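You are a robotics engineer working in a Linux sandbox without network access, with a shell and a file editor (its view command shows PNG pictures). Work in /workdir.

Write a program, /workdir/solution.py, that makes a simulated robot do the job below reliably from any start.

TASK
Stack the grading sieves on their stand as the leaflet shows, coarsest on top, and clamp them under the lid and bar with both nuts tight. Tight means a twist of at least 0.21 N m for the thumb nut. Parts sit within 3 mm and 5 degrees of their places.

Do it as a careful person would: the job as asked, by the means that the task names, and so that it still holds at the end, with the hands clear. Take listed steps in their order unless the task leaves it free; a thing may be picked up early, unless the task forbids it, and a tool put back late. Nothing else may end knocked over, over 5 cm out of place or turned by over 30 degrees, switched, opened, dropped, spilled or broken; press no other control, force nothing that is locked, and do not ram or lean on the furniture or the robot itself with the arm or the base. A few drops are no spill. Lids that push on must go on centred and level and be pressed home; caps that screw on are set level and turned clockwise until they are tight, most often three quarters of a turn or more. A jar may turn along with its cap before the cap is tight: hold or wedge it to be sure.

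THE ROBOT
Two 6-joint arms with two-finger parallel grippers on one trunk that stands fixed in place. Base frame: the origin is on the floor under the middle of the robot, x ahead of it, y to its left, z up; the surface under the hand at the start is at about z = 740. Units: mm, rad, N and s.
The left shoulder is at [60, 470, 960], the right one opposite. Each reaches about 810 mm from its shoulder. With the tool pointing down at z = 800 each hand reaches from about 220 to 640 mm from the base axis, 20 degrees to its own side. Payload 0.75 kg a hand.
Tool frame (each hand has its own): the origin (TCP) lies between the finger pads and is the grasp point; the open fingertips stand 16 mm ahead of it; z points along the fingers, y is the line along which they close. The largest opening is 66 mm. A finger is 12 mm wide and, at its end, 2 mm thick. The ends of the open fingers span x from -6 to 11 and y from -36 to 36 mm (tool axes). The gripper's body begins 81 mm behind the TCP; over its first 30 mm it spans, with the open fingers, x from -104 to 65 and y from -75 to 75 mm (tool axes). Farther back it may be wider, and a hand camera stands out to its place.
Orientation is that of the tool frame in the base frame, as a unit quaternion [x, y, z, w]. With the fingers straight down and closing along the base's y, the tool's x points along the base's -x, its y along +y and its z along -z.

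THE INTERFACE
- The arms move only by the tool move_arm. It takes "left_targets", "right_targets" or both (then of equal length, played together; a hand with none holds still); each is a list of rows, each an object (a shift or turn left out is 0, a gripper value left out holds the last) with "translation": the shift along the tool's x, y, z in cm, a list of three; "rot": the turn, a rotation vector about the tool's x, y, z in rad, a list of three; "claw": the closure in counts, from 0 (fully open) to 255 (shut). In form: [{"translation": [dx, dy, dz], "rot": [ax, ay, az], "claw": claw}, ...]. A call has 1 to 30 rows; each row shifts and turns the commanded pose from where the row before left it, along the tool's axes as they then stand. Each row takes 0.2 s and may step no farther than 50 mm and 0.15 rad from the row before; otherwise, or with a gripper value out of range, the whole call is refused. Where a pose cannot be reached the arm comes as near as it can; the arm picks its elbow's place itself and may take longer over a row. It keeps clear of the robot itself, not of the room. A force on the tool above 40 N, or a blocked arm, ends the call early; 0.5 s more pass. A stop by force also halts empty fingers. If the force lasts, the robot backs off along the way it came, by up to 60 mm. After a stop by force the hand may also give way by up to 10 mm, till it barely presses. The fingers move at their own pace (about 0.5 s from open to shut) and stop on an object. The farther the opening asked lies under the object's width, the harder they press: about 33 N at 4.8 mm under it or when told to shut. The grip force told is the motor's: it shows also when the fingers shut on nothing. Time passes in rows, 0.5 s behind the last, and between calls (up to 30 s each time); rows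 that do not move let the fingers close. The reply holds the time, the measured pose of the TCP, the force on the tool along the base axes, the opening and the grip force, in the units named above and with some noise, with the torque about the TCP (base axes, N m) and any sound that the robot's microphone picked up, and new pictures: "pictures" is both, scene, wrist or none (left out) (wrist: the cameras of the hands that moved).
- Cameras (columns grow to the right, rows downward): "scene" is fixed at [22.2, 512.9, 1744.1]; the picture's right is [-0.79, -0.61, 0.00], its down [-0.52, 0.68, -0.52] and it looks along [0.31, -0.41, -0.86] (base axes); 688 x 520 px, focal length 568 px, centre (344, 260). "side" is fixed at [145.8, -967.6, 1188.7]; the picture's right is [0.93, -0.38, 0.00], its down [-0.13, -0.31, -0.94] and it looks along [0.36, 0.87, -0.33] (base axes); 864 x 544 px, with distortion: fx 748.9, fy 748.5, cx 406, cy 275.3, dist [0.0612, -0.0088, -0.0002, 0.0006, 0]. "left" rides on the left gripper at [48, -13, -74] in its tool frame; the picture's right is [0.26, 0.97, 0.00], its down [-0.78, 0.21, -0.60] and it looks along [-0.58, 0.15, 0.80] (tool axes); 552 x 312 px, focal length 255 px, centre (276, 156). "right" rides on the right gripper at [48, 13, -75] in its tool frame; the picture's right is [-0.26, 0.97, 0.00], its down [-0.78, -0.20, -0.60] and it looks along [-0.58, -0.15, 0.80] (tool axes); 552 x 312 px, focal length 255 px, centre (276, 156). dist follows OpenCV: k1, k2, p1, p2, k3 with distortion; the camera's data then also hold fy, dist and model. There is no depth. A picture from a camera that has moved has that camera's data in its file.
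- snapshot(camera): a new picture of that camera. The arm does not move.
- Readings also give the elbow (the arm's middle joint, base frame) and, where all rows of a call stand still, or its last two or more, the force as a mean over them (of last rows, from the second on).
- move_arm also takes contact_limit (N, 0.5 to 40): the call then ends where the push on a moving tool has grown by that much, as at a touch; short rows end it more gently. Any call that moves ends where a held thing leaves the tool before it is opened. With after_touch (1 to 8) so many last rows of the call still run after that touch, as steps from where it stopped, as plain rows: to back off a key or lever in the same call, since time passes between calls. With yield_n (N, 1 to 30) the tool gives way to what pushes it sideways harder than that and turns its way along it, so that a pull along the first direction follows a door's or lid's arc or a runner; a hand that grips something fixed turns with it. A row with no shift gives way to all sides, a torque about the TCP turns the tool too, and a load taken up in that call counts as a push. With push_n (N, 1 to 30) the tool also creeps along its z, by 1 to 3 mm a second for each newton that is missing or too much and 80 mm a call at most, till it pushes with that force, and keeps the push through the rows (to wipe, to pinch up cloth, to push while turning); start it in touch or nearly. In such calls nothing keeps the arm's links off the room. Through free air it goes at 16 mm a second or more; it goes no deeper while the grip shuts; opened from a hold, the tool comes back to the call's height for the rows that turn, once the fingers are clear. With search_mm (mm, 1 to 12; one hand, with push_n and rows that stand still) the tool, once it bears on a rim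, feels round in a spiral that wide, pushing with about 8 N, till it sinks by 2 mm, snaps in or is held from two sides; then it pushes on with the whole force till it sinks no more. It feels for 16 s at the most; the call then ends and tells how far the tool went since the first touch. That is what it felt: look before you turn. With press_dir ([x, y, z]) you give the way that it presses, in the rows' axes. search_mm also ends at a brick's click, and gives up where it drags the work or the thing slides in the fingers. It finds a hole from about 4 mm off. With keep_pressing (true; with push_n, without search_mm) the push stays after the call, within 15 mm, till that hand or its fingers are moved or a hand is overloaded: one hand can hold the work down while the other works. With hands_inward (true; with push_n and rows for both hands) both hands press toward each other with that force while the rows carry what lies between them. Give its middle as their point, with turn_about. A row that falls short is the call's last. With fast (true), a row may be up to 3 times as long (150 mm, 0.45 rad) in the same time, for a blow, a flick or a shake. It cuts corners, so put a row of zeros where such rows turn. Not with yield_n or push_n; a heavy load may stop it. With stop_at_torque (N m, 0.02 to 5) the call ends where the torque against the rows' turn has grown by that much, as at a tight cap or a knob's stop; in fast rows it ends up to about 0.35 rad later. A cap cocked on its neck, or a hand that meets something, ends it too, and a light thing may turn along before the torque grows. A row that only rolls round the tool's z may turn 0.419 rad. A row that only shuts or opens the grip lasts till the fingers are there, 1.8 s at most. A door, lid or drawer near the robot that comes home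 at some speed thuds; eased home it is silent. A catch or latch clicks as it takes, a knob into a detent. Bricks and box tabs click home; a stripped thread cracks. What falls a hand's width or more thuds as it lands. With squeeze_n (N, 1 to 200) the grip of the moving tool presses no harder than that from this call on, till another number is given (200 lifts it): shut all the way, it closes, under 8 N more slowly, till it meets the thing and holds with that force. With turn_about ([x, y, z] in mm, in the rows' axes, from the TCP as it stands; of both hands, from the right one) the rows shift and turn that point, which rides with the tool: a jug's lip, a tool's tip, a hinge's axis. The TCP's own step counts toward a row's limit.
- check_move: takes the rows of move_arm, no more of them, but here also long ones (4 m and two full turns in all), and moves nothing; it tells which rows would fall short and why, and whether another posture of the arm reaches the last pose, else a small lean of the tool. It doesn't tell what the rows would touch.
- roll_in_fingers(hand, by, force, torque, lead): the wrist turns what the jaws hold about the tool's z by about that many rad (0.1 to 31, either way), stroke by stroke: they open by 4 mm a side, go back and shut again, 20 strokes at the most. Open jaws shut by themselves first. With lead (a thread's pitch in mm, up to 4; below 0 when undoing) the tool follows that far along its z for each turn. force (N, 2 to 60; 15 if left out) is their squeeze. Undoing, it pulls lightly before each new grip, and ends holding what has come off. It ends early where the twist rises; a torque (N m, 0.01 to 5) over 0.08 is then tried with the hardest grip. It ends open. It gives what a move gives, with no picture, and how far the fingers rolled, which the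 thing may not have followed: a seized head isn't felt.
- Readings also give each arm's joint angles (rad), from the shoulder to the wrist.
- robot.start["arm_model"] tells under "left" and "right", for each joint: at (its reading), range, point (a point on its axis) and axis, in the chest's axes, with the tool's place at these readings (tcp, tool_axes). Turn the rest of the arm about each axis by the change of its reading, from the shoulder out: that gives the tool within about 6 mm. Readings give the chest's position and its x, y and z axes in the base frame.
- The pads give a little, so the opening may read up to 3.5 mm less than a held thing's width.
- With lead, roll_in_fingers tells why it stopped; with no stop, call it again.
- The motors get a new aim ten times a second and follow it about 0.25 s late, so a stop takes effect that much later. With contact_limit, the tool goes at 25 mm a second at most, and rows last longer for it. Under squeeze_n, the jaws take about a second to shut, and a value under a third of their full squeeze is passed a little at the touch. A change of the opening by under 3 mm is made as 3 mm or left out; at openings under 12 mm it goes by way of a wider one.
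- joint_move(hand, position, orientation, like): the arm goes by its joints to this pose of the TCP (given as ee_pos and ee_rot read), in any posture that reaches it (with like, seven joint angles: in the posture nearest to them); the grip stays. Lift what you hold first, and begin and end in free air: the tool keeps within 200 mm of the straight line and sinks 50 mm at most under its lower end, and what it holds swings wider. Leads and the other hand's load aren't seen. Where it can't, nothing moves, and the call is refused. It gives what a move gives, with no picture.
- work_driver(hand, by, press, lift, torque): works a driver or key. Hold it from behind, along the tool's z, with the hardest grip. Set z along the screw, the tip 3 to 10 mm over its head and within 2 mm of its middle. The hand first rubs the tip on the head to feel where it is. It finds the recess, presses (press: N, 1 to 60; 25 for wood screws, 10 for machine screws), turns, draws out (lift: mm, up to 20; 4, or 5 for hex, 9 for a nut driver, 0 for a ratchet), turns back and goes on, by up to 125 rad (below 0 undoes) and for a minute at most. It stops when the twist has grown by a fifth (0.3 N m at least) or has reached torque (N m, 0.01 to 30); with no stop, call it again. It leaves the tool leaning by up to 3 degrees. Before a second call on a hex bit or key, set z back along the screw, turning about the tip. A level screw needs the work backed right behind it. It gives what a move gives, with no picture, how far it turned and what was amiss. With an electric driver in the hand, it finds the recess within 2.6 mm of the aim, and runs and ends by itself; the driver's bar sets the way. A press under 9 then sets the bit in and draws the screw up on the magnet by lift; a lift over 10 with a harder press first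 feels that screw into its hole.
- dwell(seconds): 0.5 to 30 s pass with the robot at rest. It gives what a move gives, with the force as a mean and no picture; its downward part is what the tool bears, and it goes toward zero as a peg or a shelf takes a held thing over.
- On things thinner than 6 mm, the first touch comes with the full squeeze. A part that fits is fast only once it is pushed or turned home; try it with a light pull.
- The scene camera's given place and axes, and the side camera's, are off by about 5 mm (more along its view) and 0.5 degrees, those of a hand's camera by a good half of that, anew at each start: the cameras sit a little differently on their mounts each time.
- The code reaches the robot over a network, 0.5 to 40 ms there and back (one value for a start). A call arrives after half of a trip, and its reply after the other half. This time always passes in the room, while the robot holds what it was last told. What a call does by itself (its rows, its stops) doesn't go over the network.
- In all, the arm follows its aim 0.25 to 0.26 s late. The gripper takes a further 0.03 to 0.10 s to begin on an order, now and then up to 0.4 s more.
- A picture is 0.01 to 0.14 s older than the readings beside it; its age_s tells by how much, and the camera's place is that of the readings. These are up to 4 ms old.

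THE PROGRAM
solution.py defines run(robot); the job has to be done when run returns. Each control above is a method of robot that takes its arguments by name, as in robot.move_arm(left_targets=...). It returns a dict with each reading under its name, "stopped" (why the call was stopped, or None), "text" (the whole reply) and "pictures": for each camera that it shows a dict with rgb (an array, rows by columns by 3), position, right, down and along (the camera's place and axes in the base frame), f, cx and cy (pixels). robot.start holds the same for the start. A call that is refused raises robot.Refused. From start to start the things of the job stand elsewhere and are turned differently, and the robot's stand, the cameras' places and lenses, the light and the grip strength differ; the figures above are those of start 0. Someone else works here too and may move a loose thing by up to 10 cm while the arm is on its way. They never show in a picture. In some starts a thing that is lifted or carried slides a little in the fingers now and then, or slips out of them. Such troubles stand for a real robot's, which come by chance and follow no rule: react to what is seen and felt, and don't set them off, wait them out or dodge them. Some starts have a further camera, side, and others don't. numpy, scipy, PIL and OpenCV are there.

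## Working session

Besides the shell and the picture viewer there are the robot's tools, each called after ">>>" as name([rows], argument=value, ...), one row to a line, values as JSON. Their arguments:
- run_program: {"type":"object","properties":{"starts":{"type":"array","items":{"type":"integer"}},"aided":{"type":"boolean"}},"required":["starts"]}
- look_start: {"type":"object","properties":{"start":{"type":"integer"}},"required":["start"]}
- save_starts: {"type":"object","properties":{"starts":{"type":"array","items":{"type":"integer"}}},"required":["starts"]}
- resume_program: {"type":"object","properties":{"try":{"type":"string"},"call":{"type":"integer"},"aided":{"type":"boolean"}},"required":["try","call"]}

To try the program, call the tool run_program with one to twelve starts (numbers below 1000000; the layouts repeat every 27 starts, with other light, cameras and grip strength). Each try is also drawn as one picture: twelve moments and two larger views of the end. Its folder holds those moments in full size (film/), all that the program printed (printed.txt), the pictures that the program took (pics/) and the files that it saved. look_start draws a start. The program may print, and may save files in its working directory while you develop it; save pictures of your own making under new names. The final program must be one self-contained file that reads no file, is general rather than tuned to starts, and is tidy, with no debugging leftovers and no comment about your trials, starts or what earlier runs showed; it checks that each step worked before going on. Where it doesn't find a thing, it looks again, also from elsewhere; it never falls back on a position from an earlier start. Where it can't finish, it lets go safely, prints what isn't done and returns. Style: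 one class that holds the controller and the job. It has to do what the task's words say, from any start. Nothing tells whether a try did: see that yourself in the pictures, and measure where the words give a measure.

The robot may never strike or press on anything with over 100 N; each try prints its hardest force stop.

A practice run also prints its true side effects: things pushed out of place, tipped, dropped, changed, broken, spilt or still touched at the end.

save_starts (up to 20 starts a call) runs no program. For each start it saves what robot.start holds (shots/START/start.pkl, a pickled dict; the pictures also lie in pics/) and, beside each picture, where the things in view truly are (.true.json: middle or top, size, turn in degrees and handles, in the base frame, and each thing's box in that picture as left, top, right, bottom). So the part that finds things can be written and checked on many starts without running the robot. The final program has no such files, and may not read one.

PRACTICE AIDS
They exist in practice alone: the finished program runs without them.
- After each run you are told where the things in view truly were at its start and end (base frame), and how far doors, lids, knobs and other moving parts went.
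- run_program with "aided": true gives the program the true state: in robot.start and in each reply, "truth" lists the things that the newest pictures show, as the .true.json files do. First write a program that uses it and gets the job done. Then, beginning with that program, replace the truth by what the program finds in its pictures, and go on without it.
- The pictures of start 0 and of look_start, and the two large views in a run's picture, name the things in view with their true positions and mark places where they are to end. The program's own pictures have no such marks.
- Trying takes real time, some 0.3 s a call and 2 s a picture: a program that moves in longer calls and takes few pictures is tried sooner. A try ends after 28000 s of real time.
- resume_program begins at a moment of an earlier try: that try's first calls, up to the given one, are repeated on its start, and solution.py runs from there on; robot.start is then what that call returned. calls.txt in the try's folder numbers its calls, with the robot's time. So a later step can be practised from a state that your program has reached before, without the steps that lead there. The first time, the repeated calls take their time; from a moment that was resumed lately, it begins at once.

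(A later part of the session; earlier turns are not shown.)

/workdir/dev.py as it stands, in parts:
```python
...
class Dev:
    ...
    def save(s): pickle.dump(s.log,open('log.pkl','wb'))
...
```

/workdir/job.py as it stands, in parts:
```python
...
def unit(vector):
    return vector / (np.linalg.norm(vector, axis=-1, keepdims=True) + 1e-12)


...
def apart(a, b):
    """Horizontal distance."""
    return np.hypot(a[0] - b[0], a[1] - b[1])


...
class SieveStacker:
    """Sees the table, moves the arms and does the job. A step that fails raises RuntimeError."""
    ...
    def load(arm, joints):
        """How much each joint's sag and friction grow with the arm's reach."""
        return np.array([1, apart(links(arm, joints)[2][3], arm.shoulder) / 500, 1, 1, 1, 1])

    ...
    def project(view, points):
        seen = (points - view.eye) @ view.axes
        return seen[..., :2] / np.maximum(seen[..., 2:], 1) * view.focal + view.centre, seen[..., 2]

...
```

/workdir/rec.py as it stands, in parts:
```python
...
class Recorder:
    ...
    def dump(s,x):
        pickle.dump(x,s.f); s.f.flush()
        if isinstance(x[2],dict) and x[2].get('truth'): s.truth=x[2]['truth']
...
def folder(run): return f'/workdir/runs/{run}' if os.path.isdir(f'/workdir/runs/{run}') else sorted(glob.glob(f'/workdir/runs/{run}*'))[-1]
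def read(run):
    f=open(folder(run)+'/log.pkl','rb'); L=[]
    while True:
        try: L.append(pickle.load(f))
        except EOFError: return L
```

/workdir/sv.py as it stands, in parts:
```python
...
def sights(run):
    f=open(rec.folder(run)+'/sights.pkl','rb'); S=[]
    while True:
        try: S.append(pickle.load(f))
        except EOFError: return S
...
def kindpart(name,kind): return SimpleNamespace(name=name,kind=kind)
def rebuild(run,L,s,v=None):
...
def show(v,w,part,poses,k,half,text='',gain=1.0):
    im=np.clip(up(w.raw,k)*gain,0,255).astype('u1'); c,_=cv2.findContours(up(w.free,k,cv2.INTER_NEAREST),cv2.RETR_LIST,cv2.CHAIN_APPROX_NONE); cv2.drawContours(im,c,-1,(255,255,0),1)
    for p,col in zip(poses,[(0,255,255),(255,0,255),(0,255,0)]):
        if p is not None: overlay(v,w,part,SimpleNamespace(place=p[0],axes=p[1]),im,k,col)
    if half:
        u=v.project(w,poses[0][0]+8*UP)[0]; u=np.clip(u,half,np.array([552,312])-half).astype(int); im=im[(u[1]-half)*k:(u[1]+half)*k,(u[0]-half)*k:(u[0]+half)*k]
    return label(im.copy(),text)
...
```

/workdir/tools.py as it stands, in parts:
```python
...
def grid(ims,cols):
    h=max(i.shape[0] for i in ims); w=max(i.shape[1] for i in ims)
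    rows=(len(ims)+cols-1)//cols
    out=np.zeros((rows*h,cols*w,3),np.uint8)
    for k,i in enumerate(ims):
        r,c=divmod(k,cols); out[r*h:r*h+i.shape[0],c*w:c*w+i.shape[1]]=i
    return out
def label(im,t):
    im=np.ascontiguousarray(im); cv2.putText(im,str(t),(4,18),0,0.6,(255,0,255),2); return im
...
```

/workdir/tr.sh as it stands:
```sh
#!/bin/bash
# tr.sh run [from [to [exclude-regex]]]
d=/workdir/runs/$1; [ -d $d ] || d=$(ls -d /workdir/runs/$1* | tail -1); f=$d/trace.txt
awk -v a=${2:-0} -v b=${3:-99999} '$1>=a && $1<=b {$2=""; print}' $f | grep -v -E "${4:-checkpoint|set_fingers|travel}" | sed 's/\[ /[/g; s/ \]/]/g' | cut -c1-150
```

```bash
cd /workdir; export OMP_NUM_THREADS=1; python sv.py 026_start39 1 0 547 550 580 588 620 857 889 980; ./tr.sh 026_start39 660 700 'checkpoint|set_fingers|travel|studs' | cut -c1-165;  ./tr.sh 026_start39 850 900 'checkpoint|set_fingers|studs' | cut -c1-165
```

```text
660  let_go
662  settle True 0 miss [3. 1.6 1.4] [-0.2 -0.1 0.2] F [8.7 7.7 -5.9]
663  sight bar [510.9 -200.6 746.7] d[1.4 -1.4 -8.3] t0.0 y-45.5 m1.00 s0.70 err[0.9 2.4 -1.3] T0/-46.0
663  sight bar [511.3 -201. 746.5] d[1.8 -1.8 0.3] t0.3 y-45.4 m1.00 s0.70 err[1.3 2. -1.5] T0/-46.0
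663  mount bar
663  see_support bar plan(right lean 30 strain 1.9)
666  sight lid [375.6 60.2 913.3] d[1. -0.9 0.3] t0.4 y-146.2 m0.93 s0.92 err[-2.4 3.2 -1.2] T0/86.0
668  sight lid [374.7 61.3 914.] d[-0.9 1. 0.7] t0.5 y-146.2 m1.00 s0.62 err[-3.4 4.3 -0.5] T0/86.0
668  take bar plan(right lean 30 strain 1.9)
671  sight bar [510.6 -200.4 747.1] d[-0.3 0.2 -7.9] t0.0 y-45.5 m1.00 s0.72 err[0.6 2.6 -0.9] T0/-46.0
671  sight bar [511.8 -201.7 746.4] d[0.8 -1.1 -0.4] t0.2 y-45.5 m1.00 s0.72 err[1.8 1.3 -1.6] T0/-46.0
673  sight bar [511. -200.1 746.9] d[0.4 0.3 -8.1] t0.0 y-45.4 m1.00 s0.75 err[1. 2.9 -1.1] T0/-46.0
673  sight bar [511.7 -200.9 746.7] d[1.1 -0.5 -0.4] t0.5 y-45.4 m1.00 s0.75 err[1.7 2.1 -1.3] T0/-46.0
673  grasp bar plan(right lean 30 strain 1.9) 45
674  settle True 1 miss [-0.4 1.1 -1.3] [-0.5 0.2 0.1] F [0.5 -1.1 4.]
675  settle True 0 miss [0.8 -0.7 0.3] [-0.2 0.5 0.4] F [-7.3 -7.1 3.8]
679  sight bar [511.2 -199. 789.7] d[0.3 0.1 -0.6] t0.4 y-45.3 m0.98 s0.39 err[1.1 3. -1.3] T0/-46.0
679  held [-8.4 0.3 27.7] [0.4 29.5 -0.6] w 25.4
679  bring bar
681  sight bar NONE
681  sight bar [330.5 -15. 989.4] d[0.2 0.1 0.4] t1.0 y33.5 m0.42 s0.18 err[-0.5 5.1 -1.6] T1/33.0
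681  held [-8.8 0.3 27.4] [0.5 30.1 -0.4] w 25.4
683  slip_on bar
684  sight bar NONE
684  sight bar NONE
684  sight bar [370.1 56.3 972.3] d[-2.8 -2.6 1.2] t0.6 y32.3 m0.42 s0.17 err[-3.9 3.4 -1.7] T0/33.0
684  held [-6.1 -0.4 24.5] [0.9 30.1 0.7] w 25.4
686  settle True 2 miss [-0.5 -0.5 -0.1] [-0.3 0.5 -0.] F [-5.1 -10.6 -4.7]
688  sight bar NONE
688  sight bar NONE
688  sight bar NONE
688  held [-6.1 -0.4 24.5] [0.9 30.1 0.7] w 25.4
688  misfit bar -13.9 [-0.1 0.1 0.] [0. -1.8 -14.2]
690  sight bar [373.4 59. 939.7] d[-0.5 0.6 -0.5] t0.3 y34.3 m0.41 s0.17 err[-4.6 4. -1.3] T1/34.0
690  held [-5.7 0.4 24.9] [0.6 30.4 0.2] w 25.4
690  misfit bar -0.9 [-0.1 -0.2 0.] [-0.6 -1. -1.3]
690  let_go
692  settle True 0 miss [0.7 0.1 1.9] [0.2 0.1 0.3] F [1.1 2.2 -5.7]
693  sight bar NONE
693  sight bar NONE
693  !! mount RuntimeError('the bar is not at its place')
693  recover
694  mount bar
694  shift bar left
694  take bar plan(left lean 0 strain 0.1)
699  sight bar [374.5 55.3 941.1] d[1.1 -3.6 1.4] t0.0 y34.3 m0.64 s0.44 err[-3.5 0.3 0.1] T0/34.0
699  sight bar [373.9 54.9 940.] d[0.5 -4.1 0.3] t1.7 y34.1 m0.62 s0.42 err[-4.3 -0.1 -1.] T0/34.0
851  sight first nut [437.2 97.4 951.] d[-0. -0.3 0.] t0.1 y19.0 m0.88 s0.88 err[-0.8 1.4 -0.] T0/24.0
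852  stroke left first nut 0.80 0.05 -> True
853  mount second nut
853  see_support second nut plan(left lean -10 strain 1.0)
856  travel left [332. 61.3 1027.8] miss [0.2 1.3 2.2]
857  sight lid [378.7 57.2 913.9] d[-1.6 -1.6 0.3] t0.0 y-146.2 m0.58 s0.53 err[-0.3 0.2 -0.6] T0/86.0
857  hunt bar NONE
857  !! see_support RuntimeError('the bar is not at its place')
857  recover
858  find_stack
860  travel left [358.8 76.8 1029.2] miss [-0.3 0.9 0.8]
862  travel left [357.6 78.3 1028.2] miss [0.9 -0.7 1.8]
863  hunt bar [369. 52.9 940.9] d[-6.1 -2.9 -0.] t0.1 y33.8 m0.51 s0.35 err[-9. -4.1 -0.1] T0/33.0
863  mount second nut
863  see_support second nut plan(left lean -10 strain 1.0)
865  travel left [325.1 58.2 1029.2] miss [0.1 -0.2 0.8]
866  sight lid [379. 58.2 913.8] d[6.5 3.9 -0.1] t0.0 y-146.2 m0.58 s0.52 err[0. 1.2 -0.7] T0/86.0
866  hunt bar [377.7 59.8 940.7] d[2.2 3. -0.] t0.0 y34.2 m0.52 s0.29 err[-0.3 2.8 -0.3] T0/33.0
867  travel left [317.3 19.4 1016.3] miss [-0.6 -0.1 1.8]
868  sight bar [376.7 59.2 940.7] d[-1. -0.6 -0.] t0.0 y33.9 m0.49 s0.20 err[-1.4 2.2 -0.3] T0/33.0
868  take second nut plan(left lean -10 strain 1.0)
871  travel left [294.1 451.5 839.8] miss [-1.7 -0.4 -0.9]
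872  sight second nut [287.3 433.9 741.1] d[-0.2 1. 1.1] t0.0 y75.0 m0.49 s0.49 err[-3.7 1.9 -1.9] T35/180.0
872  sight second nut [286.3 433.1 742.3] d[-1.1 0.2 1.] t10.7 y75.2 m0.47 s0.47 err[-4. 2.4 -0.8] T35/180.0
874  sight second nut [287.7 433.6 741.5] d[0.4 -0.3 1.5] t0.0 y75.0 m0.44 s0.44 err[-3.3 1.6 -1.5] T35/180.0
874  sight second nut [288. 433.3 740.2] d[0.8 -0.6 -0.9] t9.0 y74.9 m0.49 s0.49 err[-2.8 2.5 -2.9] T35/180.0
874  grasp second nut plan(left lean -10 strain 1.0) 45
875  settle True 1 miss [1.2 -0.7 0.] [-0.2 -0.5 0.4] F [-0.9 0.6 4.6]
882  STOPPED stopped in row 1 (left hand): the force on the tool passed its limit at 49 N (the readings are from after the stop); the commanded pose i
882  settle False 6 miss [-2.9 -0.4 -1.4] [0. 0.1 0.1] F [-2.6 0.7 7.8]
884  !! grasp RuntimeError('the fingers missed the second nut')
884  recover
886  settle True 0 miss [-1.4 -0.4 1.4] [-0.1 0.1 -0.] F [-1.3 -0.4 -6.8]
886  mount second nut
886  see_support second nut plan(left lean -10 strain 0.9)
888  travel left [331.5 62.7 1027.6] miss [0.9 1.2 2.4]
889  sight lid [379.5 58.2 913.2] d[-0.7 -2.3 -0.5] t0.0 y-146.2 m0.61 s0.55 err[0.5 1.2 -1.3] T0/86.0
889  hunt bar NONE
889  !! see_support RuntimeError('the bar is not at its place')
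889  recover
890  find_stack
892  travel left [359.2 78.8 1028.6] miss [0.3 -0.5 1.4]
894  travel left [360.4 78.2 1029.3] miss [-0.9 0.2 0.7]
895  hunt bar [369.3 52.6 940.2] d[-6.7 -4.3 -0.] t0.0 y33.8 m0.53 s0.36 err[-8.7 -4.4 -0.8] T0/33.0
895  mount second nut
895  see_support second nut plan(left lean -10 strain 0.9)
897  travel left [326.3 57.1 1029.] miss [-1.1 0.9 1.]
898  sight lid [379.5 57.7 914.2] d[6.8 3.7 1.] t0.0 y-146.2 m0.59 s0.53 err[0.5 0.7 -0.3] T0/86.0
898  hunt bar NONE
898  !! see_support RuntimeError('the bar is not at its place')
898  recover
899  find_stack
```

View /workdir/v/a.png

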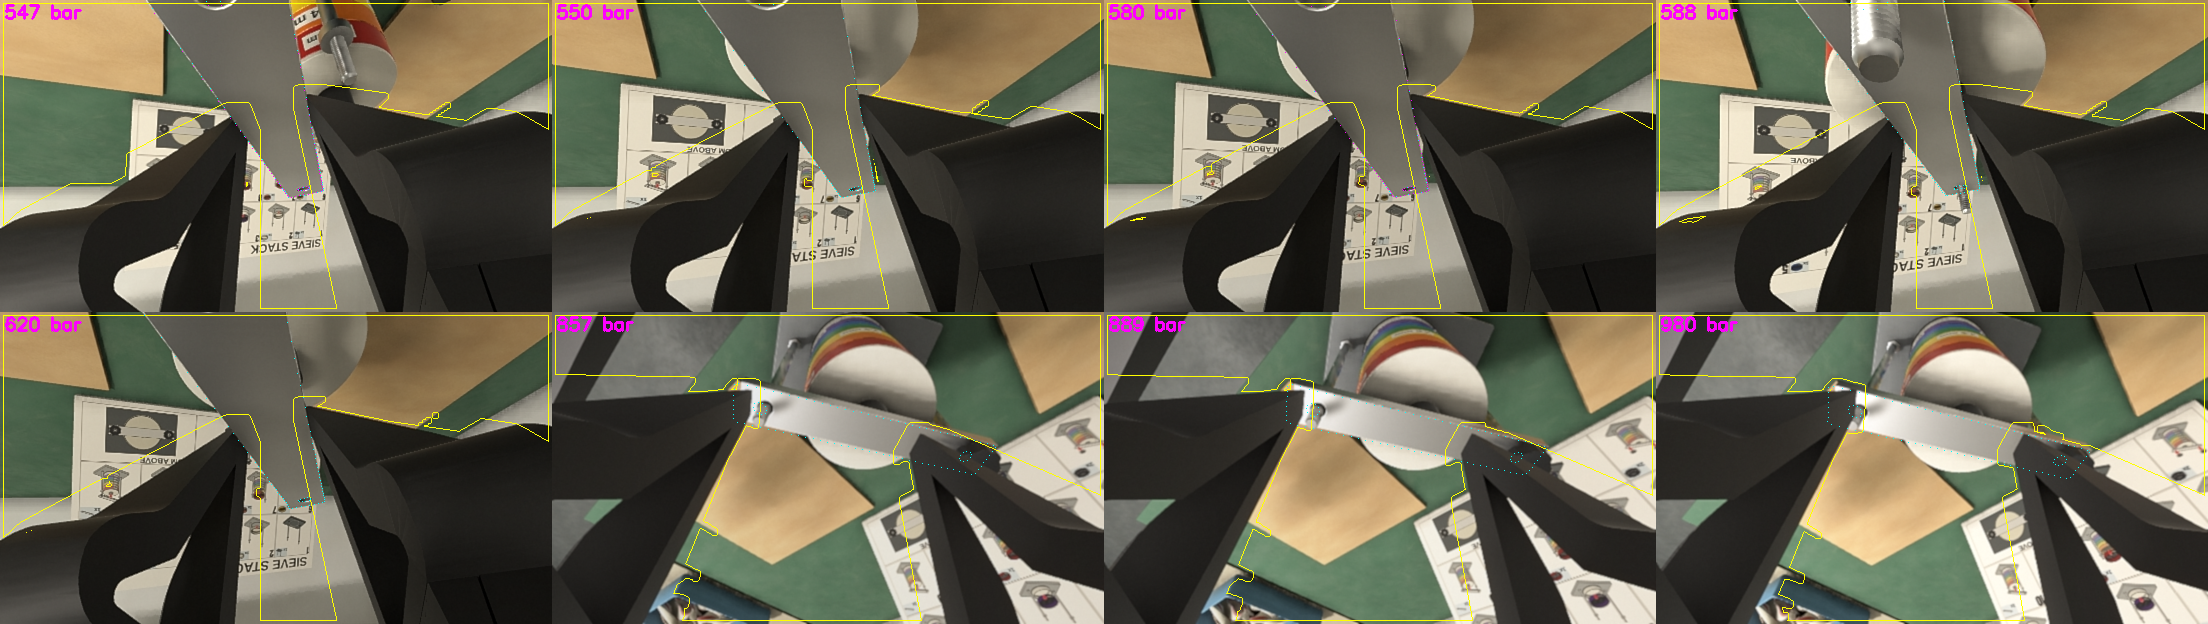

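```bash
cd /workdir; export OMP_NUM_THREADS=1; python sv.py 026_start39 3 60 872 874 937 939 974 976; ./tr.sh 026_start39 905 977 'checkpoint|set_fingers|studs|travel|sight (lid|bar)' | cut -c1-165 | head -50; ./tr.sh 026_start47 472 506 'checkpoint|set_fingers|studs' | cut -c1-165
```

```text
907  hunt bar [377.8 59.6 941.7] d[2.1 3.1 -0.] t0.0 y34.3 m0.58 s0.36 err[-0.2 2.6 0.7] T0/33.0
909  take second nut plan(left lean -10 strain 0.9)
912  sight second nut NONE
912  sight second nut NONE
912  find second nut
915  locate second nut [287.7 433.6 741.5] -> False
917  locate second nut [287.7 433.6 741.5] -> False
919  locate second nut [287.7 433.6 741.5] -> False
939  locate second nut -> True
939  !! take RuntimeError('the second nut was not at its place')
939  recover
940  mount second nut
940  see_support second nut plan(left lean -10 strain 0.7)
943  hunt bar [381.7 61.8 940.3] d[5.9 5.1 -0.] t0.0 y33.9 m0.53 s0.25 err[3.7 4.8 -0.7] T0/33.0
945  take second nut plan(left lean -10 strain 0.7)
949  sight second nut NONE
949  sight second nut NONE
949  find second nut
952  locate second nut [284.1 416.5 743.2] -> False
954  locate second nut [284.1 416.5 743.2] -> False
956  locate second nut [284.1 416.5 743.2] -> False
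976  locate second nut -> True
976  !! take RuntimeError('the second nut was not at its place')
976  recover
977  mount second nut
977  see_support second nut plan(left lean 0 strain 1.0)
472  sight second nut [451.8 402.8 792.8] d[0.3 -1. -0.4] t1.9 y29.8 m0.81 s0.59 err[0. -4.4 0.8] T2/99.0
472  held [1.8 -1.1 19.2] [-0.9 10.6 0.5] w 30.8
472  bring second nut
473  travel left [346.2 125.5 1009.2] miss [0.1 -0. 3.]
474  sight second nut [344.8 123.8 991.1] d[-0. 0.1 0.2] t0.2 y-86.6 m0.97 s0.65 err[-2.2 -1.2 1.1] T1/-17.0
474  sight second nut [344.7 124.4 991.6] d[-0.1 0.7 0.7] t0.8 y-86.6 m0.97 s0.66 err[-2.3 -0.7 1.6] T1/-17.0
474  held [1.9 -1.1 19.] [-0.9 10.6 0.5] w 30.8
476  slip_on second nut
477  sight second nut [398.9 58.5 970.4] d[0. 0. -0.] t0.4 y-86.6 m0.98 s0.64 err[-2.1 -0.6 0.4] T1/-17.0
477  sight second nut [398.8 59. 970.8] d[-0.1 0.6 0.4] t1.2 y-86.6 m1.00 s0.65 err[-2.2 -0.2 0.8] T1/-17.0
477  held [1.9 -1.1 19.] [-0.9 10.8 0.5] w 30.8
477  settle True 0 miss [0.1 0.2 1.6] [-0.4 -0.2 -0.2] F [12. -13.2 1.6]
479  sight second nut [399.1 57.4 969.] d[-0. -0.2 -0.1] t0.7 y-86.7 m0.95 s0.61 err[-2.9 -1.5 0.] T1/-18.0
479  sight second nut [399.2 58.2 969.3] d[0. 0.6 0.2] t2.2 y-86.7 m1.00 s0.65 err[-3. -1.1 0.3] T1/-18.0
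479  held [1.8 -1.2 19.1] [-0.9 11. 0.5] w 30.8
479  misfit second nut 1.2 [-0.1 0. 0.] [-0.1 -0.9 1.]
480  STOPPED stopped in row 2 (left hand): it sank and bears again, or is held from two sides; the commanded pose is now the measured one
481  feel 2.5 [1.9 -8.5 4.1] F [2.6 -3.1 1.8]
482  sight second nut NONE
482  sight second nut NONE
482  sight second nut [401.1 57.4 968.2] d[-0.4 7.3 7.8] t36.2 y-84.3 m0.91 s0.55 err[-3.2 -0.3 3.7] T49/-17.0
482  held [7.1 -1. 9.8] [-3.4 49.3 0.4] w 30.1
482  misfit second nut 20.1 [-0.1 -1. 0.] [1.8 -0.9 11.2]
485  settle True 1 miss [0.1 -0.4 -0.5] [-0.5 -0.6 -0.2] F [7. -5.4 -3.4]
487  sight second nut [399.8 59.5 969.6] d[-0.1 -0. 0.] t1.0 y-86.3 m0.62 s0.38 err[-2.3 2.6 2.6] T12/-26.0
487  sight second nut [400. 61.2 969.7] d[0. 1.7 0.1] t3.2 y-86.2 m0.89 s0.53 err[-2.2 3.8 2.7] T12/-26.0
487  held [8.1 -0.9 8.5] [-4.2 53.1 0.6] w 30.1
487  misfit second nut 2.5 [-0.2 -0.5 0.] [0.7 2.9 1.7]
488  STOPPED stopped in row 2 (left hand): it sank and bears again, or is held from two sides; the commanded pose is now the measured one
489  feel 2.5 [1.5 2.3 5.6] F [2.8 -1.8 1.5]
490  sight second nut [400.8 60.7 962.9] d[0. -0.1 0.] t3.4 y-86.2 m0.71 s0.42 err[-2.2 4.3 -0.1] T45/-20.0
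490  sight second nut [402.3 58.6 970.6] d[1.4 -2.2 7.7] t4.3 y-86.4 m0.61 s0.41 err[-1.3 2.8 7.6] T45/-20.0
490  held [8. -0.9 8.5] [-4.2 53.2 0.7] w 30.1
490  misfit second nut 6.8 [-0.1 -0.6 0.] [1.6 2.4 5.9]
492  !! slip_on RuntimeError('the second nut does not go over the stud')
492  recover
493  settle True 0 miss [-0.7 -1.2 3.4] [-0.6 -0. -0.2] F [1.8 -1.4 -5.1]
493  set_aside
493  set_down [462. 400. 748.]
494  travel left [461. 401.6 811.8] miss [-1. 0.1 -2.4]
495  sight second nut [463. 400. 799.8] d[0. -0. -0.1] t0.1 y0.1 m0.44 s0.26 err[-6. -4. -1.2] T41/65.0
495  sight second nut [463.9 400.6 807.3] d[0.9 0.6 7.5] t5.6 y-0.0 m0.48 s0.31 err[-5.8 -3.8 6.3] T41/65.0
495  held [1.5 -0.8 4.8] [-6.7 48.3 2.1] w 30.1
499  STOPPED stopped in row 1 (left hand): the force on the tool passed its limit at 40 N (the readings are from after the stop); the commanded pose i
499  settle False 3 miss [-7.8 2.2 -9.7] [-0.2 2.1 0.5] F [-1. -0.4 2.2]
500  let_go
503  settle True 0 miss [1.3 -1.2 3.4] [-0.1 -0.6 -0.1] F [3.4 0.3 -10.1]
504  sight second nut [464.4 396.9 748.3] d[-8. -0. 0.3] t0.0 y-0.6 m0.88 s0.88 err[-2.6 -3.1 0.3] T0/52.0
504  sight second nut [476.1 395.6 760.2] d[3.6 -1.4 -1.9] t13.1 y-0.7 m0.78 s0.78 err[10.9 -4.4 12.] T0/52.0
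504  mount second nut
504  see_support second nut plan(left lean 10 strain 0.6)
506  travel left [364.3 73.4 1028.6] miss [-0.9 -0.9 1.4]
```

View /workdir/v/a.png

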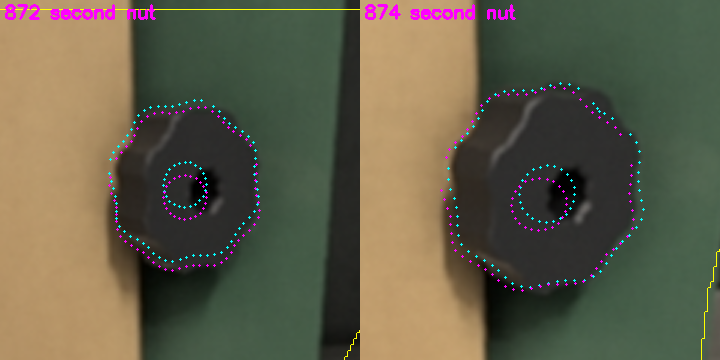

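```bash
cd /workdir; export OMP_NUM_THREADS=1; cat t34.py | head -30; cat > t46.py <<'E'
"every probe of a nut on a stud: true miss in tool-ish axes, estimate errors, outcome"
import rec,sys,numpy as np,re,pickle,job
np.set_printoptions(suppress=True,precision=1)
rows=[]
for run in sys.argv[1:]:
    try: L=rec.read(run)
    except Exception as e: continue
    tr=open(rec.folder(run)+'/trace.txt').read().split('\n'); f=0
    def truth(n):
        while not (isinstance(L[n][2],dict) and L[n][2].get('truth')): n-=1
        return L[n][2]['truth']
    inside=False
    for k,l in enumerate(tr):
        w=l.split()
        if len(w)<3: continue
        if w[2]=='see_support' and 'nut' in l: arm=re.findall(r'plan\((\w+) lean (\S+)',l)[0]
        if w[2]=='slip_on': inside='nut' in l; att=0
        if inside and w[2]=='settle':
            # next misfit
            m=next((x for x in tr[k:k+12] if ' misfit ' in x),None)
            if m is None: continue
            n=int(m.split()[0]); T=truth(n); over=float(m.split()[5])
            nuts=[t for t in T if 'nut' in t['name'] and t['centre'][2]>961 and t['centre'][2]<990]
            bar=[t for t in T if 'bar' in t['name']]; st=[t for t in T if 'stand' in t['name']]
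            if not nuts or not st: continue
            tcp=np.array(L[n][2][arm[0]+'_ee_pos']); nut=min(nuts,key=lambda t:np.linalg.norm(t['centre']-tcp)); c=np.array(nut['centre'],float)
            # stud from the next time a nut sits there
            stud=None
            for j in range(n+3,len(L)):
                TT=L[j][2].get('truth') if isinstance(L[j][2],dict) else None
                for t in TT or []:
                    if 'nut' in t['name'] and t['centre'][2]<=967 and t['centre'][2]>950 and t['tilt']<3 and np.hypot(*(t['centre']-c)[:2])<12 and L[j][2].get(arm[0]+'_width',0)>40: stud=np.array(t['centre'],float); break
                if stud is not None: break
            if stud is None: continue
            R=job.Rotation.from_quat(L[n][2][arm[0]+'_ee_rot']).as_matrix(); ex=job.unit(R[:,0]*[1,1,0]); ey=np.cross(ex,job.UP)
            sh=np.array([60,470 if arm[0]=='left' else -470,0]); inw=job.unit((sh-c)*[1,1,0])
            d=c-stud; nxt=' '.join(x.split()[2] for x in tr[k:k+22] if x.split()[2:3] in(['feel'],['let_go'],['!!']))
            print(run[-11:],n,att,arm[0][0],arm[1].rjust(3),'xy %5.1f %5.1f in %5.1f'%(d@ex,d@ey*(1 if arm[0]=='right' else -1),d@inw),'z%d tilt%d over %5.1f'%(c[2],nut['tilt'],over),nxt)
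            rows.append((att,d@ex,d@ey,d@inw,over)); att+=1
        if w[2] in('let_go','!!'): inside=False
r=np.array(rows); print(len(r),'first',(r[:,0]==0).sum(),'in',((r[:,0]==0)&(r[:,4]<-3)).sum())
E
python t46.py $(ls runs | grep '^02[36]')
```

```text
"feel calls"
import rec,sys,numpy as np
for run in sys.argv[1:]:
    L=rec.read(run)
    for n,(nm,k,r) in enumerate(L):
        if 'search_mm' in k:
            arm='left' if 'left_targets' in k else 'right'; p=lambda i:np.array(L[i][2][arm+'_ee_pos'])
            j=[i for i in range(n+1,n+5) if 'claw' in L[i][1].get(arm+'_targets',[{}])[0]]
            S=lambda i:np.array([t for t in L[i][2]['truth'] if 'stand' in t['name']][0]['centre'][:2])
            try: ds=S(n)-S(n-1)
            except: ds=''
            print(run[9:],n,k['search_mm'],'dt%.1f'%(r['t']-L[n-1][2]['t']),p(n)-p(n-1),'F',np.int32(r[arm+'_ft_force']),'open',p(j[0])-p(n) if j else '','stand',ds,(r['stopped'] or '')[27:40])
            if n==427: print(r['text'][:900])
023_start23 495 0 r  10 xy  -2.2   0.5 in  -0.9 z975 tilt2 over  -1.4 feel let_go
023_start23 610 0 l   0 xy  -0.8  -2.1 in   0.8 z977 tilt3 over   0.3 feel let_go
023_start24 578 0 l   0 xy   0.0  -0.0 in   0.0 z972 tilt1 over  -4.5 let_go
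023_start24 700 0 l   0 xy   0.0  -0.0 in   0.0 z976 tilt2 over  -1.5 feel let_go
023_start26 475 0 l  10 xy  -1.9  -0.5 in  -1.5 z977 tilt1 over  -0.1 feel let_go
023_start26 580 0 r   0 xy  -0.9   0.5 in   0.7 z974 tilt1 over  -3.4 let_go
023_start27 541 0 r   0 xy   0.0   0.0 in   0.0 z967 tilt1 over  -9.1 let_go
023_start27 663 0 l   0 xy  -2.3   1.7 in  -0.2 z977 tilt2 over   2.2 feel let_go
023_start28 482 0 r  10 xy  -2.9   0.7 in  -2.5 z970 tilt25 over -10.6 let_go
023_start28 490 1 r  10 xy   0.0   0.0 in   0.0 z967 tilt0 over  -9.1 let_go
023_start28 599 0 l   0 xy   0.0  -0.0 in   0.0 z969 tilt8 over  -6.8 let_go
023_start29 499 0 r   0 xy   2.2  -0.5 in   2.0 z977 tilt3 over  -1.6 feel let_go
023_start29 619 0 l   0 xy   0.0  -0.0 in   0.0 z972 tilt1 over  -3.6 let_go
023_start31 449 0 r   0 xy  -0.9   0.5 in   0.6 z971 tilt2 over  -5.1 let_go
023_start31 555 0 l   0 xy   0.0  -0.0 in   0.0 z966 tilt0 over  -9.1 let_go
023_start32 583 0 r  10 xy  -1.0  -0.1 in  -0.8 z967 tilt6 over  -8.0 let_go
023_start32 692 0 l   0 xy   0.7  -0.7 in   0.7 z970 tilt3 over  -6.4 let_go
023_start32 701 1 l   0 xy   0.7  -0.7 in   0.7 z970 tilt6 over  -6.3 let_go
023_start38 565 0 l  10 xy   0.0  -0.0 in   0.0 z968 tilt2 over  -9.3 let_go
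023_start38 672 0 l   0 xy  -2.4  -1.9 in   2.3 z977 tilt2 over   0.3 feel let_go
026_start23 508 0 r  10 xy   1.0   0.2 in   0.8 z973 tilt1 over  -3.5 let_go
026_start23 606 0 l   0 xy   0.9   0.4 in   0.7 z968 tilt1 over  -7.5 let_go
026_start25 473 0 l  10 xy  -2.6   1.0 in  -0.3 z977 tilt0 over   0.4 feel let_go
026_start25 573 0 r   0 xy   3.0   0.2 in   2.2 z977 tilt1 over   0.3 feel let_go
026_start29 508 0 r   0 xy   1.1   1.7 in   1.6 z975 tilt5 over  -4.7 let_go
026_start29 608 0 l  10 xy  -2.8   1.0 in  -2.2 z971 tilt24 over  -4.8 let_go
026_start29 620 1 l  10 xy   0.4   0.9 in   0.7 z967 tilt1 over  -9.5 let_go
026_start30 472 0 l   0 xy  -5.0   0.4 in   0.4 z977 tilt2 over   2.2 feel feel let_go
026_start30 483 1 l   0 xy  -1.6   2.7 in   2.7 z977 tilt1 over   1.2 feel let_go
026_start30 598 0 r   0 xy  -0.1  -1.4 in   1.4 z972 tilt2 over  -3.2 let_go
026_start34 1079 0 l  10 xy  -3.4  -1.1 in  -3.6 z977 tilt3 over   1.3 feel let_go
026_start36 466 0 l   0 xy  -0.7   0.7 in   0.8 z973 tilt2 over  -3.9 let_go
026_start36 582 0 l   0 xy   0.0  -0.0 in   0.0 z970 tilt3 over  -6.5 let_go
026_start39 781 0 l  10 xy  -0.4  -0.9 in   0.7 z969 tilt2 over  -7.2 let_go
026_start41 570 0 l   0 xy   0.3  -0.9 in   0.6 z970 tilt1 over  -5.4 let_go
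026_start41 672 0 l   0 xy  -2.9   0.6 in  -2.1 z976 tilt2 over   1.3 feel feel
026_start41 680 1 l   0 xy  -1.8   1.4 in  -0.7 z977 tilt1 over   0.8 feel let_go
026_start43 568 0 l  10 xy   6.9   3.7 in   1.8 z977 tilt0 over  -0.4 feel feel !!
026_start43 577 1 l  10 xy   8.9   0.7 in   5.4 z977 tilt1 over  -0.4 feel !! let_go
026_start43 614 0 l   0 xy   7.1   7.1 in   4.5 z977 tilt2 over   1.2 feel feel
026_start43 627 1 l   0 xy   9.2   6.4 in   6.7 z976 tilt4 over   0.3 feel !! let_go
026_start43 664 0 l   0 xy   2.7   2.4 in   1.8 z977 tilt2 over  -4.3 !!
026_start43 674 1 l   0 xy   3.8   1.6 in   3.2 z977 tilt2 over  -5.0 !! let_go
026_start43 711 0 l   0 xy   0.9  -0.4 in   0.9 z973 tilt2 over  -8.0 let_go
026_start43 807 0 l   0 xy   0.0  -0.0 in   0.0 z966 tilt0 over  -9.7 let_go
026_start45 582 0 l   0 xy   0.2  -1.0 in   0.8 z969 tilt2 over  -6.8 let_go
026_start45 685 0 l   0 xy  -1.0   0.1 in  -0.6 z969 tilt2 over  -7.8 let_go
026_start46 548 0 l  10 xy  -2.1   0.7 in  -0.9 z977 tilt2 over   0.8 feel let_go
026_start46 653 0 r   0 xy   0.9   1.0 in   1.4 z976 tilt2 over  -1.6 feel let_go
026_start47 479 0 l  10 xy  -4.0   0.1 in  -3.1 z977 tilt1 over   1.2 feel feel
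026_start47 487 1 l  10 xy  -6.0   0.2 in  -4.6 z975 tilt12 over   2.5 feel !!
026_start47 530 0 l  10 xy  -1.9   0.6 in  -1.5 z976 tilt0 over  -0.8 feel let_go
026_start47 627 0 r   0 xy   0.7  -0.7 in   0.7 z970 tilt1 over  -7.6 let_go
53 first 44 in 26
```

```bash
cd /workdir; export OMP_NUM_THREADS=1; for s in 47 30 43 41 25; do echo == $s; awk '/see_support.*nut/{p=1} / take /{p=0} p&&/sight|hunt/' runs/026_start$s/trace.txt | awk '{$2="";print}' | cut -c1-140 | head -9; done
```

```text
== 47
457  sight lid [404.7 -11.9 913.2] d[ 0.4 -4.4 -1.1] t0.0 y92.6 m0.52 s0.44 err[-2.3 -3.9 -1.3] T0/-42.0
457  hunt bar [403.1 -13.8 940.1] d[-1.1 -1.6 -0.1] t0.3 y93.2 m0.72 s0.64 err[-2.9 -3.9 -0.9] T0/-87.0
459  sight bar [403.3 -13.6 940. ] d[ 0.2 0.2 -0.1] t0.0 y93.2 m0.61 s0.61 err[-2.7 -3.6 -1. ] T0/-87.0
507  sight lid [405.3 -11.4 914.1] d[1.5 1.8 1.1] t0.1 y92.6 m0.51 s0.43 err[-1.7 -3.4 -0.4] T0/-42.0
507  hunt bar [403.7 -13.2 940.9] d[-1.1 -1.4 -0.2] t0.3 y93.3 m0.74 s0.66 err[-2.3 -2.2 -0.1] T0/-87.0
509  sight bar [403.6 -12.9 940.8] d[-0.1 0.3 -0.1] t0.1 y93.2 m0.70 s0.70 err[-2.4 -1.9 -0.2] T0/-87.0
606  sight lid [405.2 -8.9 913.3] d[-2. 4.8 2.2] t0.1 y92.6 m0.53 s0.42 err[-1.8 -0.9 -1.2] T0/-42.0
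606  hunt bar [403.3 -11.3 940.3] d[-1.4 -2. 0. ] t0.0 y93.4 m0.46 s0.30 err[-3.7 -1.3 -0.7] T0/-87.0
608  sight bar [403.5 -10.8 940.2] d[ 0.2 0.4 -0. ] t0.0 y93.5 m0.47 s0.21 err[-3.5 -0.8 -0.8] T0/-87.0
== 30
449  sight lid [362.3 18.2 912.6] d[ 0.8 -1.5 -0.1] t0.0 y55.4 m0.63 s0.50 err[-2.7 -2.8 -1.9] T0/28.0
449  hunt bar [359.6 17.8 939.5] d[-0.9 0.9 -0. ] t0.1 y55.4 m0.86 s0.45 err[-3.4 -3.2 -1.5] T0/-124.0
451  sight bar [358. 17. 939.4] d[-1.6 -0.8 -0.1] t0.0 y55.3 m0.42 s0.42 err[-5. -4. -1.6] T0/-124.0
573  sight lid [361.9 18.1 913.8] d[3.8 2.1 1.8] t0.1 y55.4 m0.52 s0.52 err[-4.1 -3.9 -0.7] T0/28.0
573  hunt bar [359.9 17.8 940.7] d[-0.3 1. -0.1] t0.1 y55.1 m0.55 s0.55 err[-4.1 -4.2 -0.3] T0/-125.0
575  sight bar [359.4 20.8 940.6] d[-0.6 3. -0.1] t0.0 y55.1 m0.57 s0.26 err[-4.6 -1.2 -0.4] T0/-125.0
== 43
542  sight lid [475. 202.4 913.4] d[ 0.3 0.9 -0. ] t0.1 y36.7 m0.43 s0.30 err[ 0. 3.4 -1.1] T0/117.0
542  hunt bar [469.1 198.3 940.4] d[-10.6 -6.5 -0. ] t0.1 y37.6 m0.51 s0.34 err[-7.9 -1.7 -0.6] T0/37.0
544  sight bar [468.5 196.4 940.3] d[-0.6 -1.9 -0.1] t0.0 y37.4 m0.56 s0.18 err[-8.5 -3.6 -0.7] T0/37.0
593  sight lid NONE
593  hunt lid [474.6 201.9 913. ] d[10.8 8. -0.4] t0.0 y36.7 m0.41 s0.33 err[-0.4 1.9 -1.5] T0/117.0
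593  hunt bar [468.6 197.8 939.9] d[-10.7 -6.5 -0. ] t0.1 y37.5 m0.55 s0.41 err[-8.4 -2.2 -1.1] T0/37.0
595  sight bar [466.5 196.4 940. ] d[-2.1 -1.5 0. ] t0.0 y37.3 m0.56 s0.21 err[-10.5 -3.6 -1. ] T0/37.0
643  sight lid [475. 202. 913.7] d[13.3 8.1 0.7] t0.1 y36.7 m0.44 s0.35 err[ 0. 2. -0.8] T0/117.0
643  hunt bar [477.1 203.9 940.7] d[-2.6 -0.5 -0. ] t0.1 y37.6 m0.51 s0.42 err[ 0.1 3.9 -0.3] T0/37.0
== 41
550  sight lid [426.2 188.5 911.8] d[-0. 0.5 -0.8] t0.0 y-6.4 m0.46 s0.34 err[ 3.2 1.5 -2.7] T0/20.0
550  hunt bar [422.4 189. 938.8] d[0.4 0.6 0. ] t0.1 y-6.5 m0.71 s0.42 err[ 1.4 2. -2.2] T0/-6.0
552  sight bar [423. 188.6 938.8] d[ 0.6 -0.4 -0. ] t0.0 y-6.2 m0.79 s0.28 err[ 2. 1.6 -2.2] T0/-6.0
652  sight lid [430.1 188.9 913.7] d[-0.4 -2.2 1.9] t0.2 y-6.4 m0.57 s0.57 err[ 6.1 -0. -0.8] T0/21.0
652  hunt bar [428.1 188.4 940.6] d[ 2.1 -0.5 -0.1] t0.1 y-4.7 m0.44 s0.44 err[ 6. 0.4 -0.4] T0/-5.0
654  sight bar [426.6 186.9 940.5] d[-1.4 -1.4 -0.1] t0.0 y-5.0 m0.68 s0.36 err[ 4.6 -1.1 -0.5] T0/-5.0
== 25
446  sight lid [404.7 -9.5 913.9] d[-0.4 -3.6 -2.3] t0.1 y95.2 m0.52 s0.44 err[ 1.7 -3.5 -0.6] T0/176.0
446  hunt bar [403. -7.7 940.8] d[-1. 2.6 -0.1] t0.2 y95.2 m0.71 s0.68 err[ 0. -0.8 -0.2] T0/-84.0
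448  sight bar [404.2 -9.5 940.6] d[ 1.2 -1.7 -0.2] t0.1 y95.5 m0.55 s0.55 err[ 1.2 -2.5 -0.4] T0/-84.0
548  sight lid [406. -9.4 913.9] d[0. 2.6 2.1] t0.1 y95.2 m0.53 s0.42 err[ 3. -3.4 -0.6] T0/176.0
548  hunt bar [404.3 -10.4 940.9] d[-1. -0.1 0. ] t0.0 y95.5 m0.69 s0.44 err[ 1.3 -3.4 -0.1] T0/-84.0
550  sight bar [406.4 -12.2 940.8] d[ 2.1 -1.7 -0.1] t0.0 y95.7 m0.58 s0.58 err[ 3.4 -5.2 -0.2] T0/-84.0
```

```bash
cd /workdir; export OMP_NUM_THREADS=1; python - <<'E'
from sv import *
ims=[]
for run,ns in (('026_start47',(457,459)),('026_start30',(449,451)),('026_start43',(542,544)),('026_start41',(652,654)),('026_start25',(548,550)),('026_start39',(866,868))):
    L=rec.read(run); S=sights(run)
    for n in ns:
        s=[s for s in S if s[0]==n and 'bar' in s[1]][-1]; v,w=rebuild(run,L,s); ims.append(show(v,w,kindpart(*s[1:3]),[None,s[7]],1,0,f'{run[-2:]} {n}'))
    del L
save('a',grid(ims,4))
E
```

```text
(no output)
```

View /workdir/v/a.png

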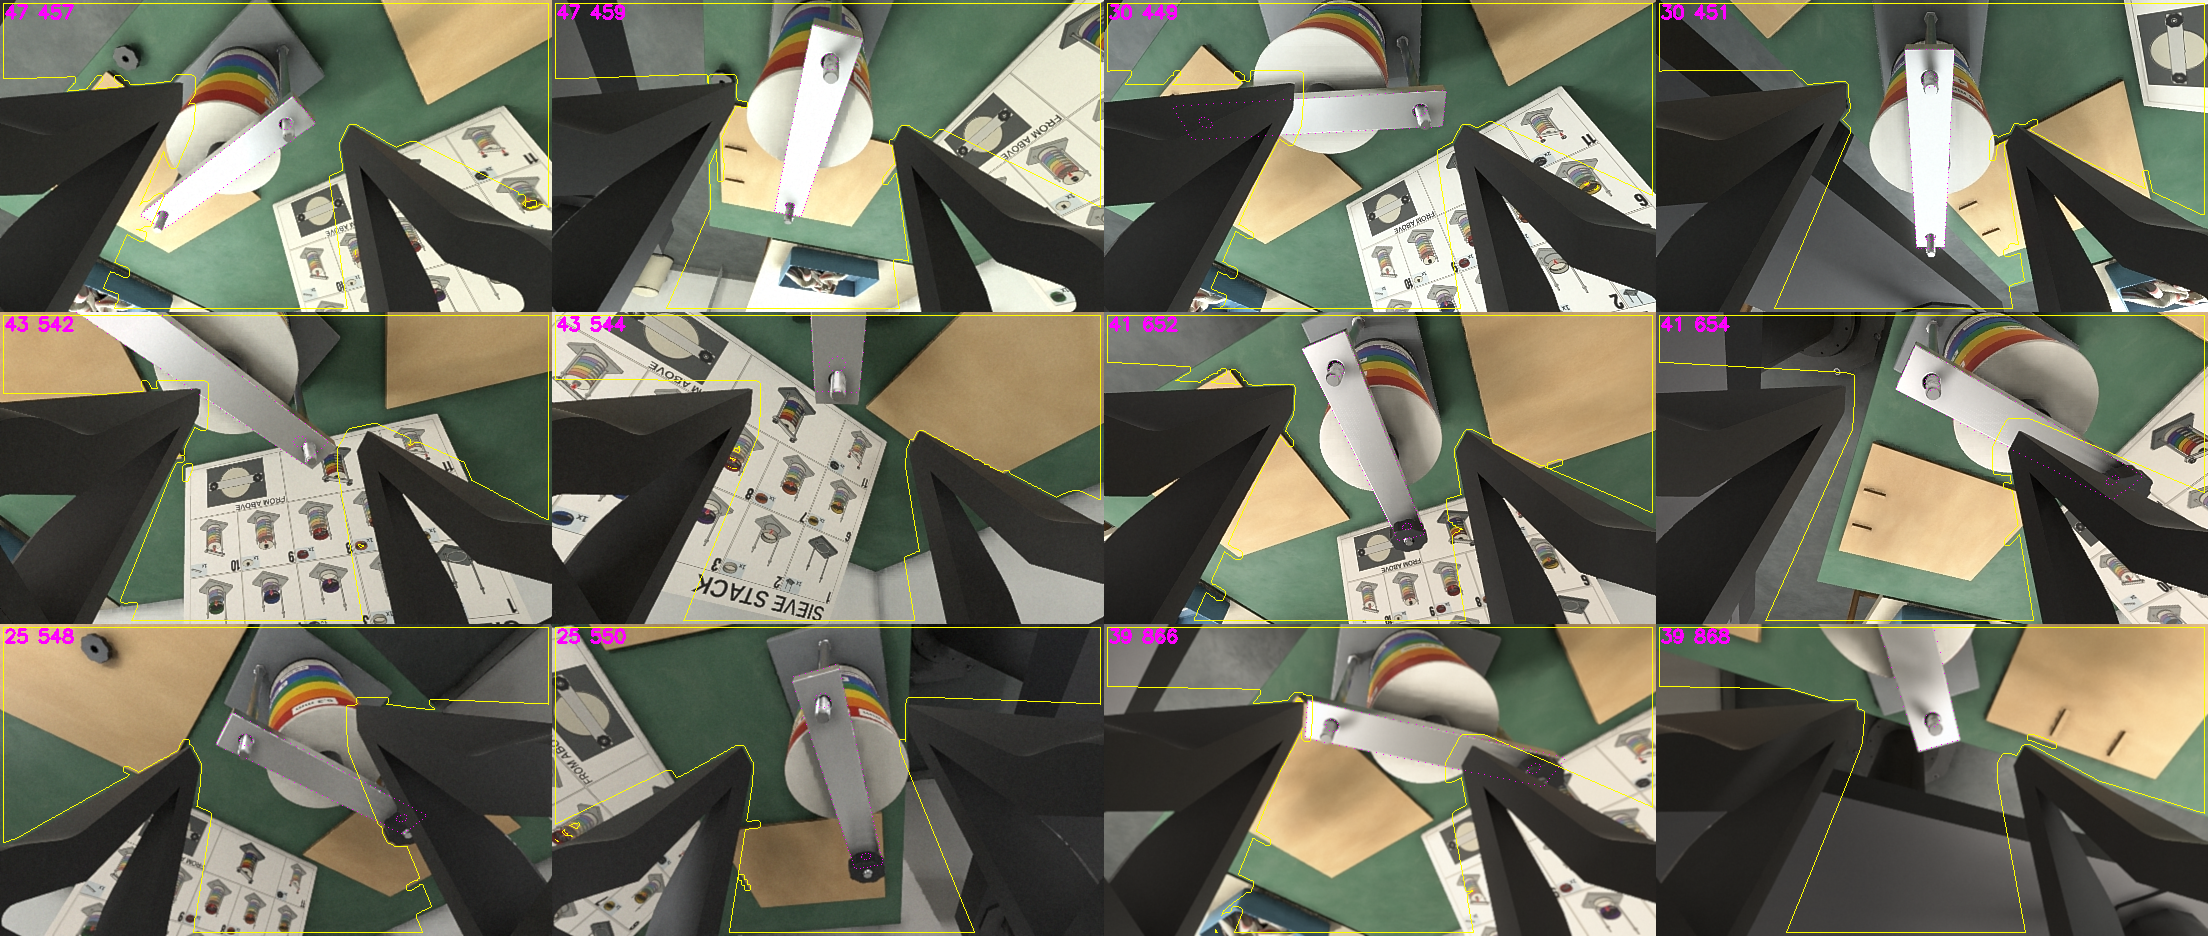

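```bash
cd /workdir; export OMP_NUM_THREADS=1; cat > t47.py <<'E'
"collect the second views of nut seats"
from sv import *
import os
D=[]
for run in sorted(r for r in os.listdir('runs') if r[:3] in('022','023','026')):
    if not os.path.exists('runs/%s/sights.pkl'%run): continue
    L=rec.read(run); S=sights(run); tr=open('runs/%s/trace.txt'%run).read().split('\n')
    for k,l in enumerate(tr):
        if 'see_support' in l and 'nut plan' in l:
            end=next(x for x in tr[k+1:]+['0 0 !!'] if ' take ' in x or '!!' in x)
            if '!!' in end: continue
            n0,n1=int(l.split()[0]),int(end.split()[0]); ss=[s for s in S if n0<=s[0]<=n1 and s[2]=='bar']
            if len(ss)<2: continue
            s=ss[-1]; v,w=rebuild(run,L,s); p,a=s[7] or s[6]
            side=1 if apart(p+POST*a[:,0],w.tcp)<apart(p-POST*a[:,0],w.tcp) else -1
            # what the nut's place came out as once it was on the stud, in the program's own frame
            after=[x for x in S if x[0]>n1 and x[2]=='nut' and x[7] and 950<x[7][0][2]<962 and apart(x[7][0],p+side*POST*a[:,0])<14]
            rel=[int(x.split()[0]) for x in tr[k:] if ' let_go' in x]
            after=[x for x in after if any(x[0]>r for r in rel if r<=x[0] and x[0]-r<6)]
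            w.arm=SimpleNamespace(name=w.arm.name,sign=w.arm.sign)
            D.append(dict(run=run,n=s[0],w=w,bar=(p,a),guess=s[6],side=side,after=after[0][7][0] if after else None))
    del L
print(len(D))
for d in D: d['w'].rgb=d['w'].rgb.astype('f2')
pickle.dump(D,open('v/studs.pkl','wb'))
E
python t47.py; python - <<'E'
from sv import *
D=pickle.load(open('v/studs.pkl','rb')); ims=[]
for d in D[-40:]:
    w=d['w']; p,a=d['bar']; u=SieveStacker.project(w,p+d['side']*POST*a[:,0]+19*UP)[0]; u=np.clip(u,32,[520,280]).astype(int)
    ims.append(label(up(w.raw[u[1]-32:u[1]+32,u[0]-25:u[0]+25],4).copy(),d['run'][-2:]+' %d'%d['n']))
save('a',grid(ims,10))
E
```

```text
65
```

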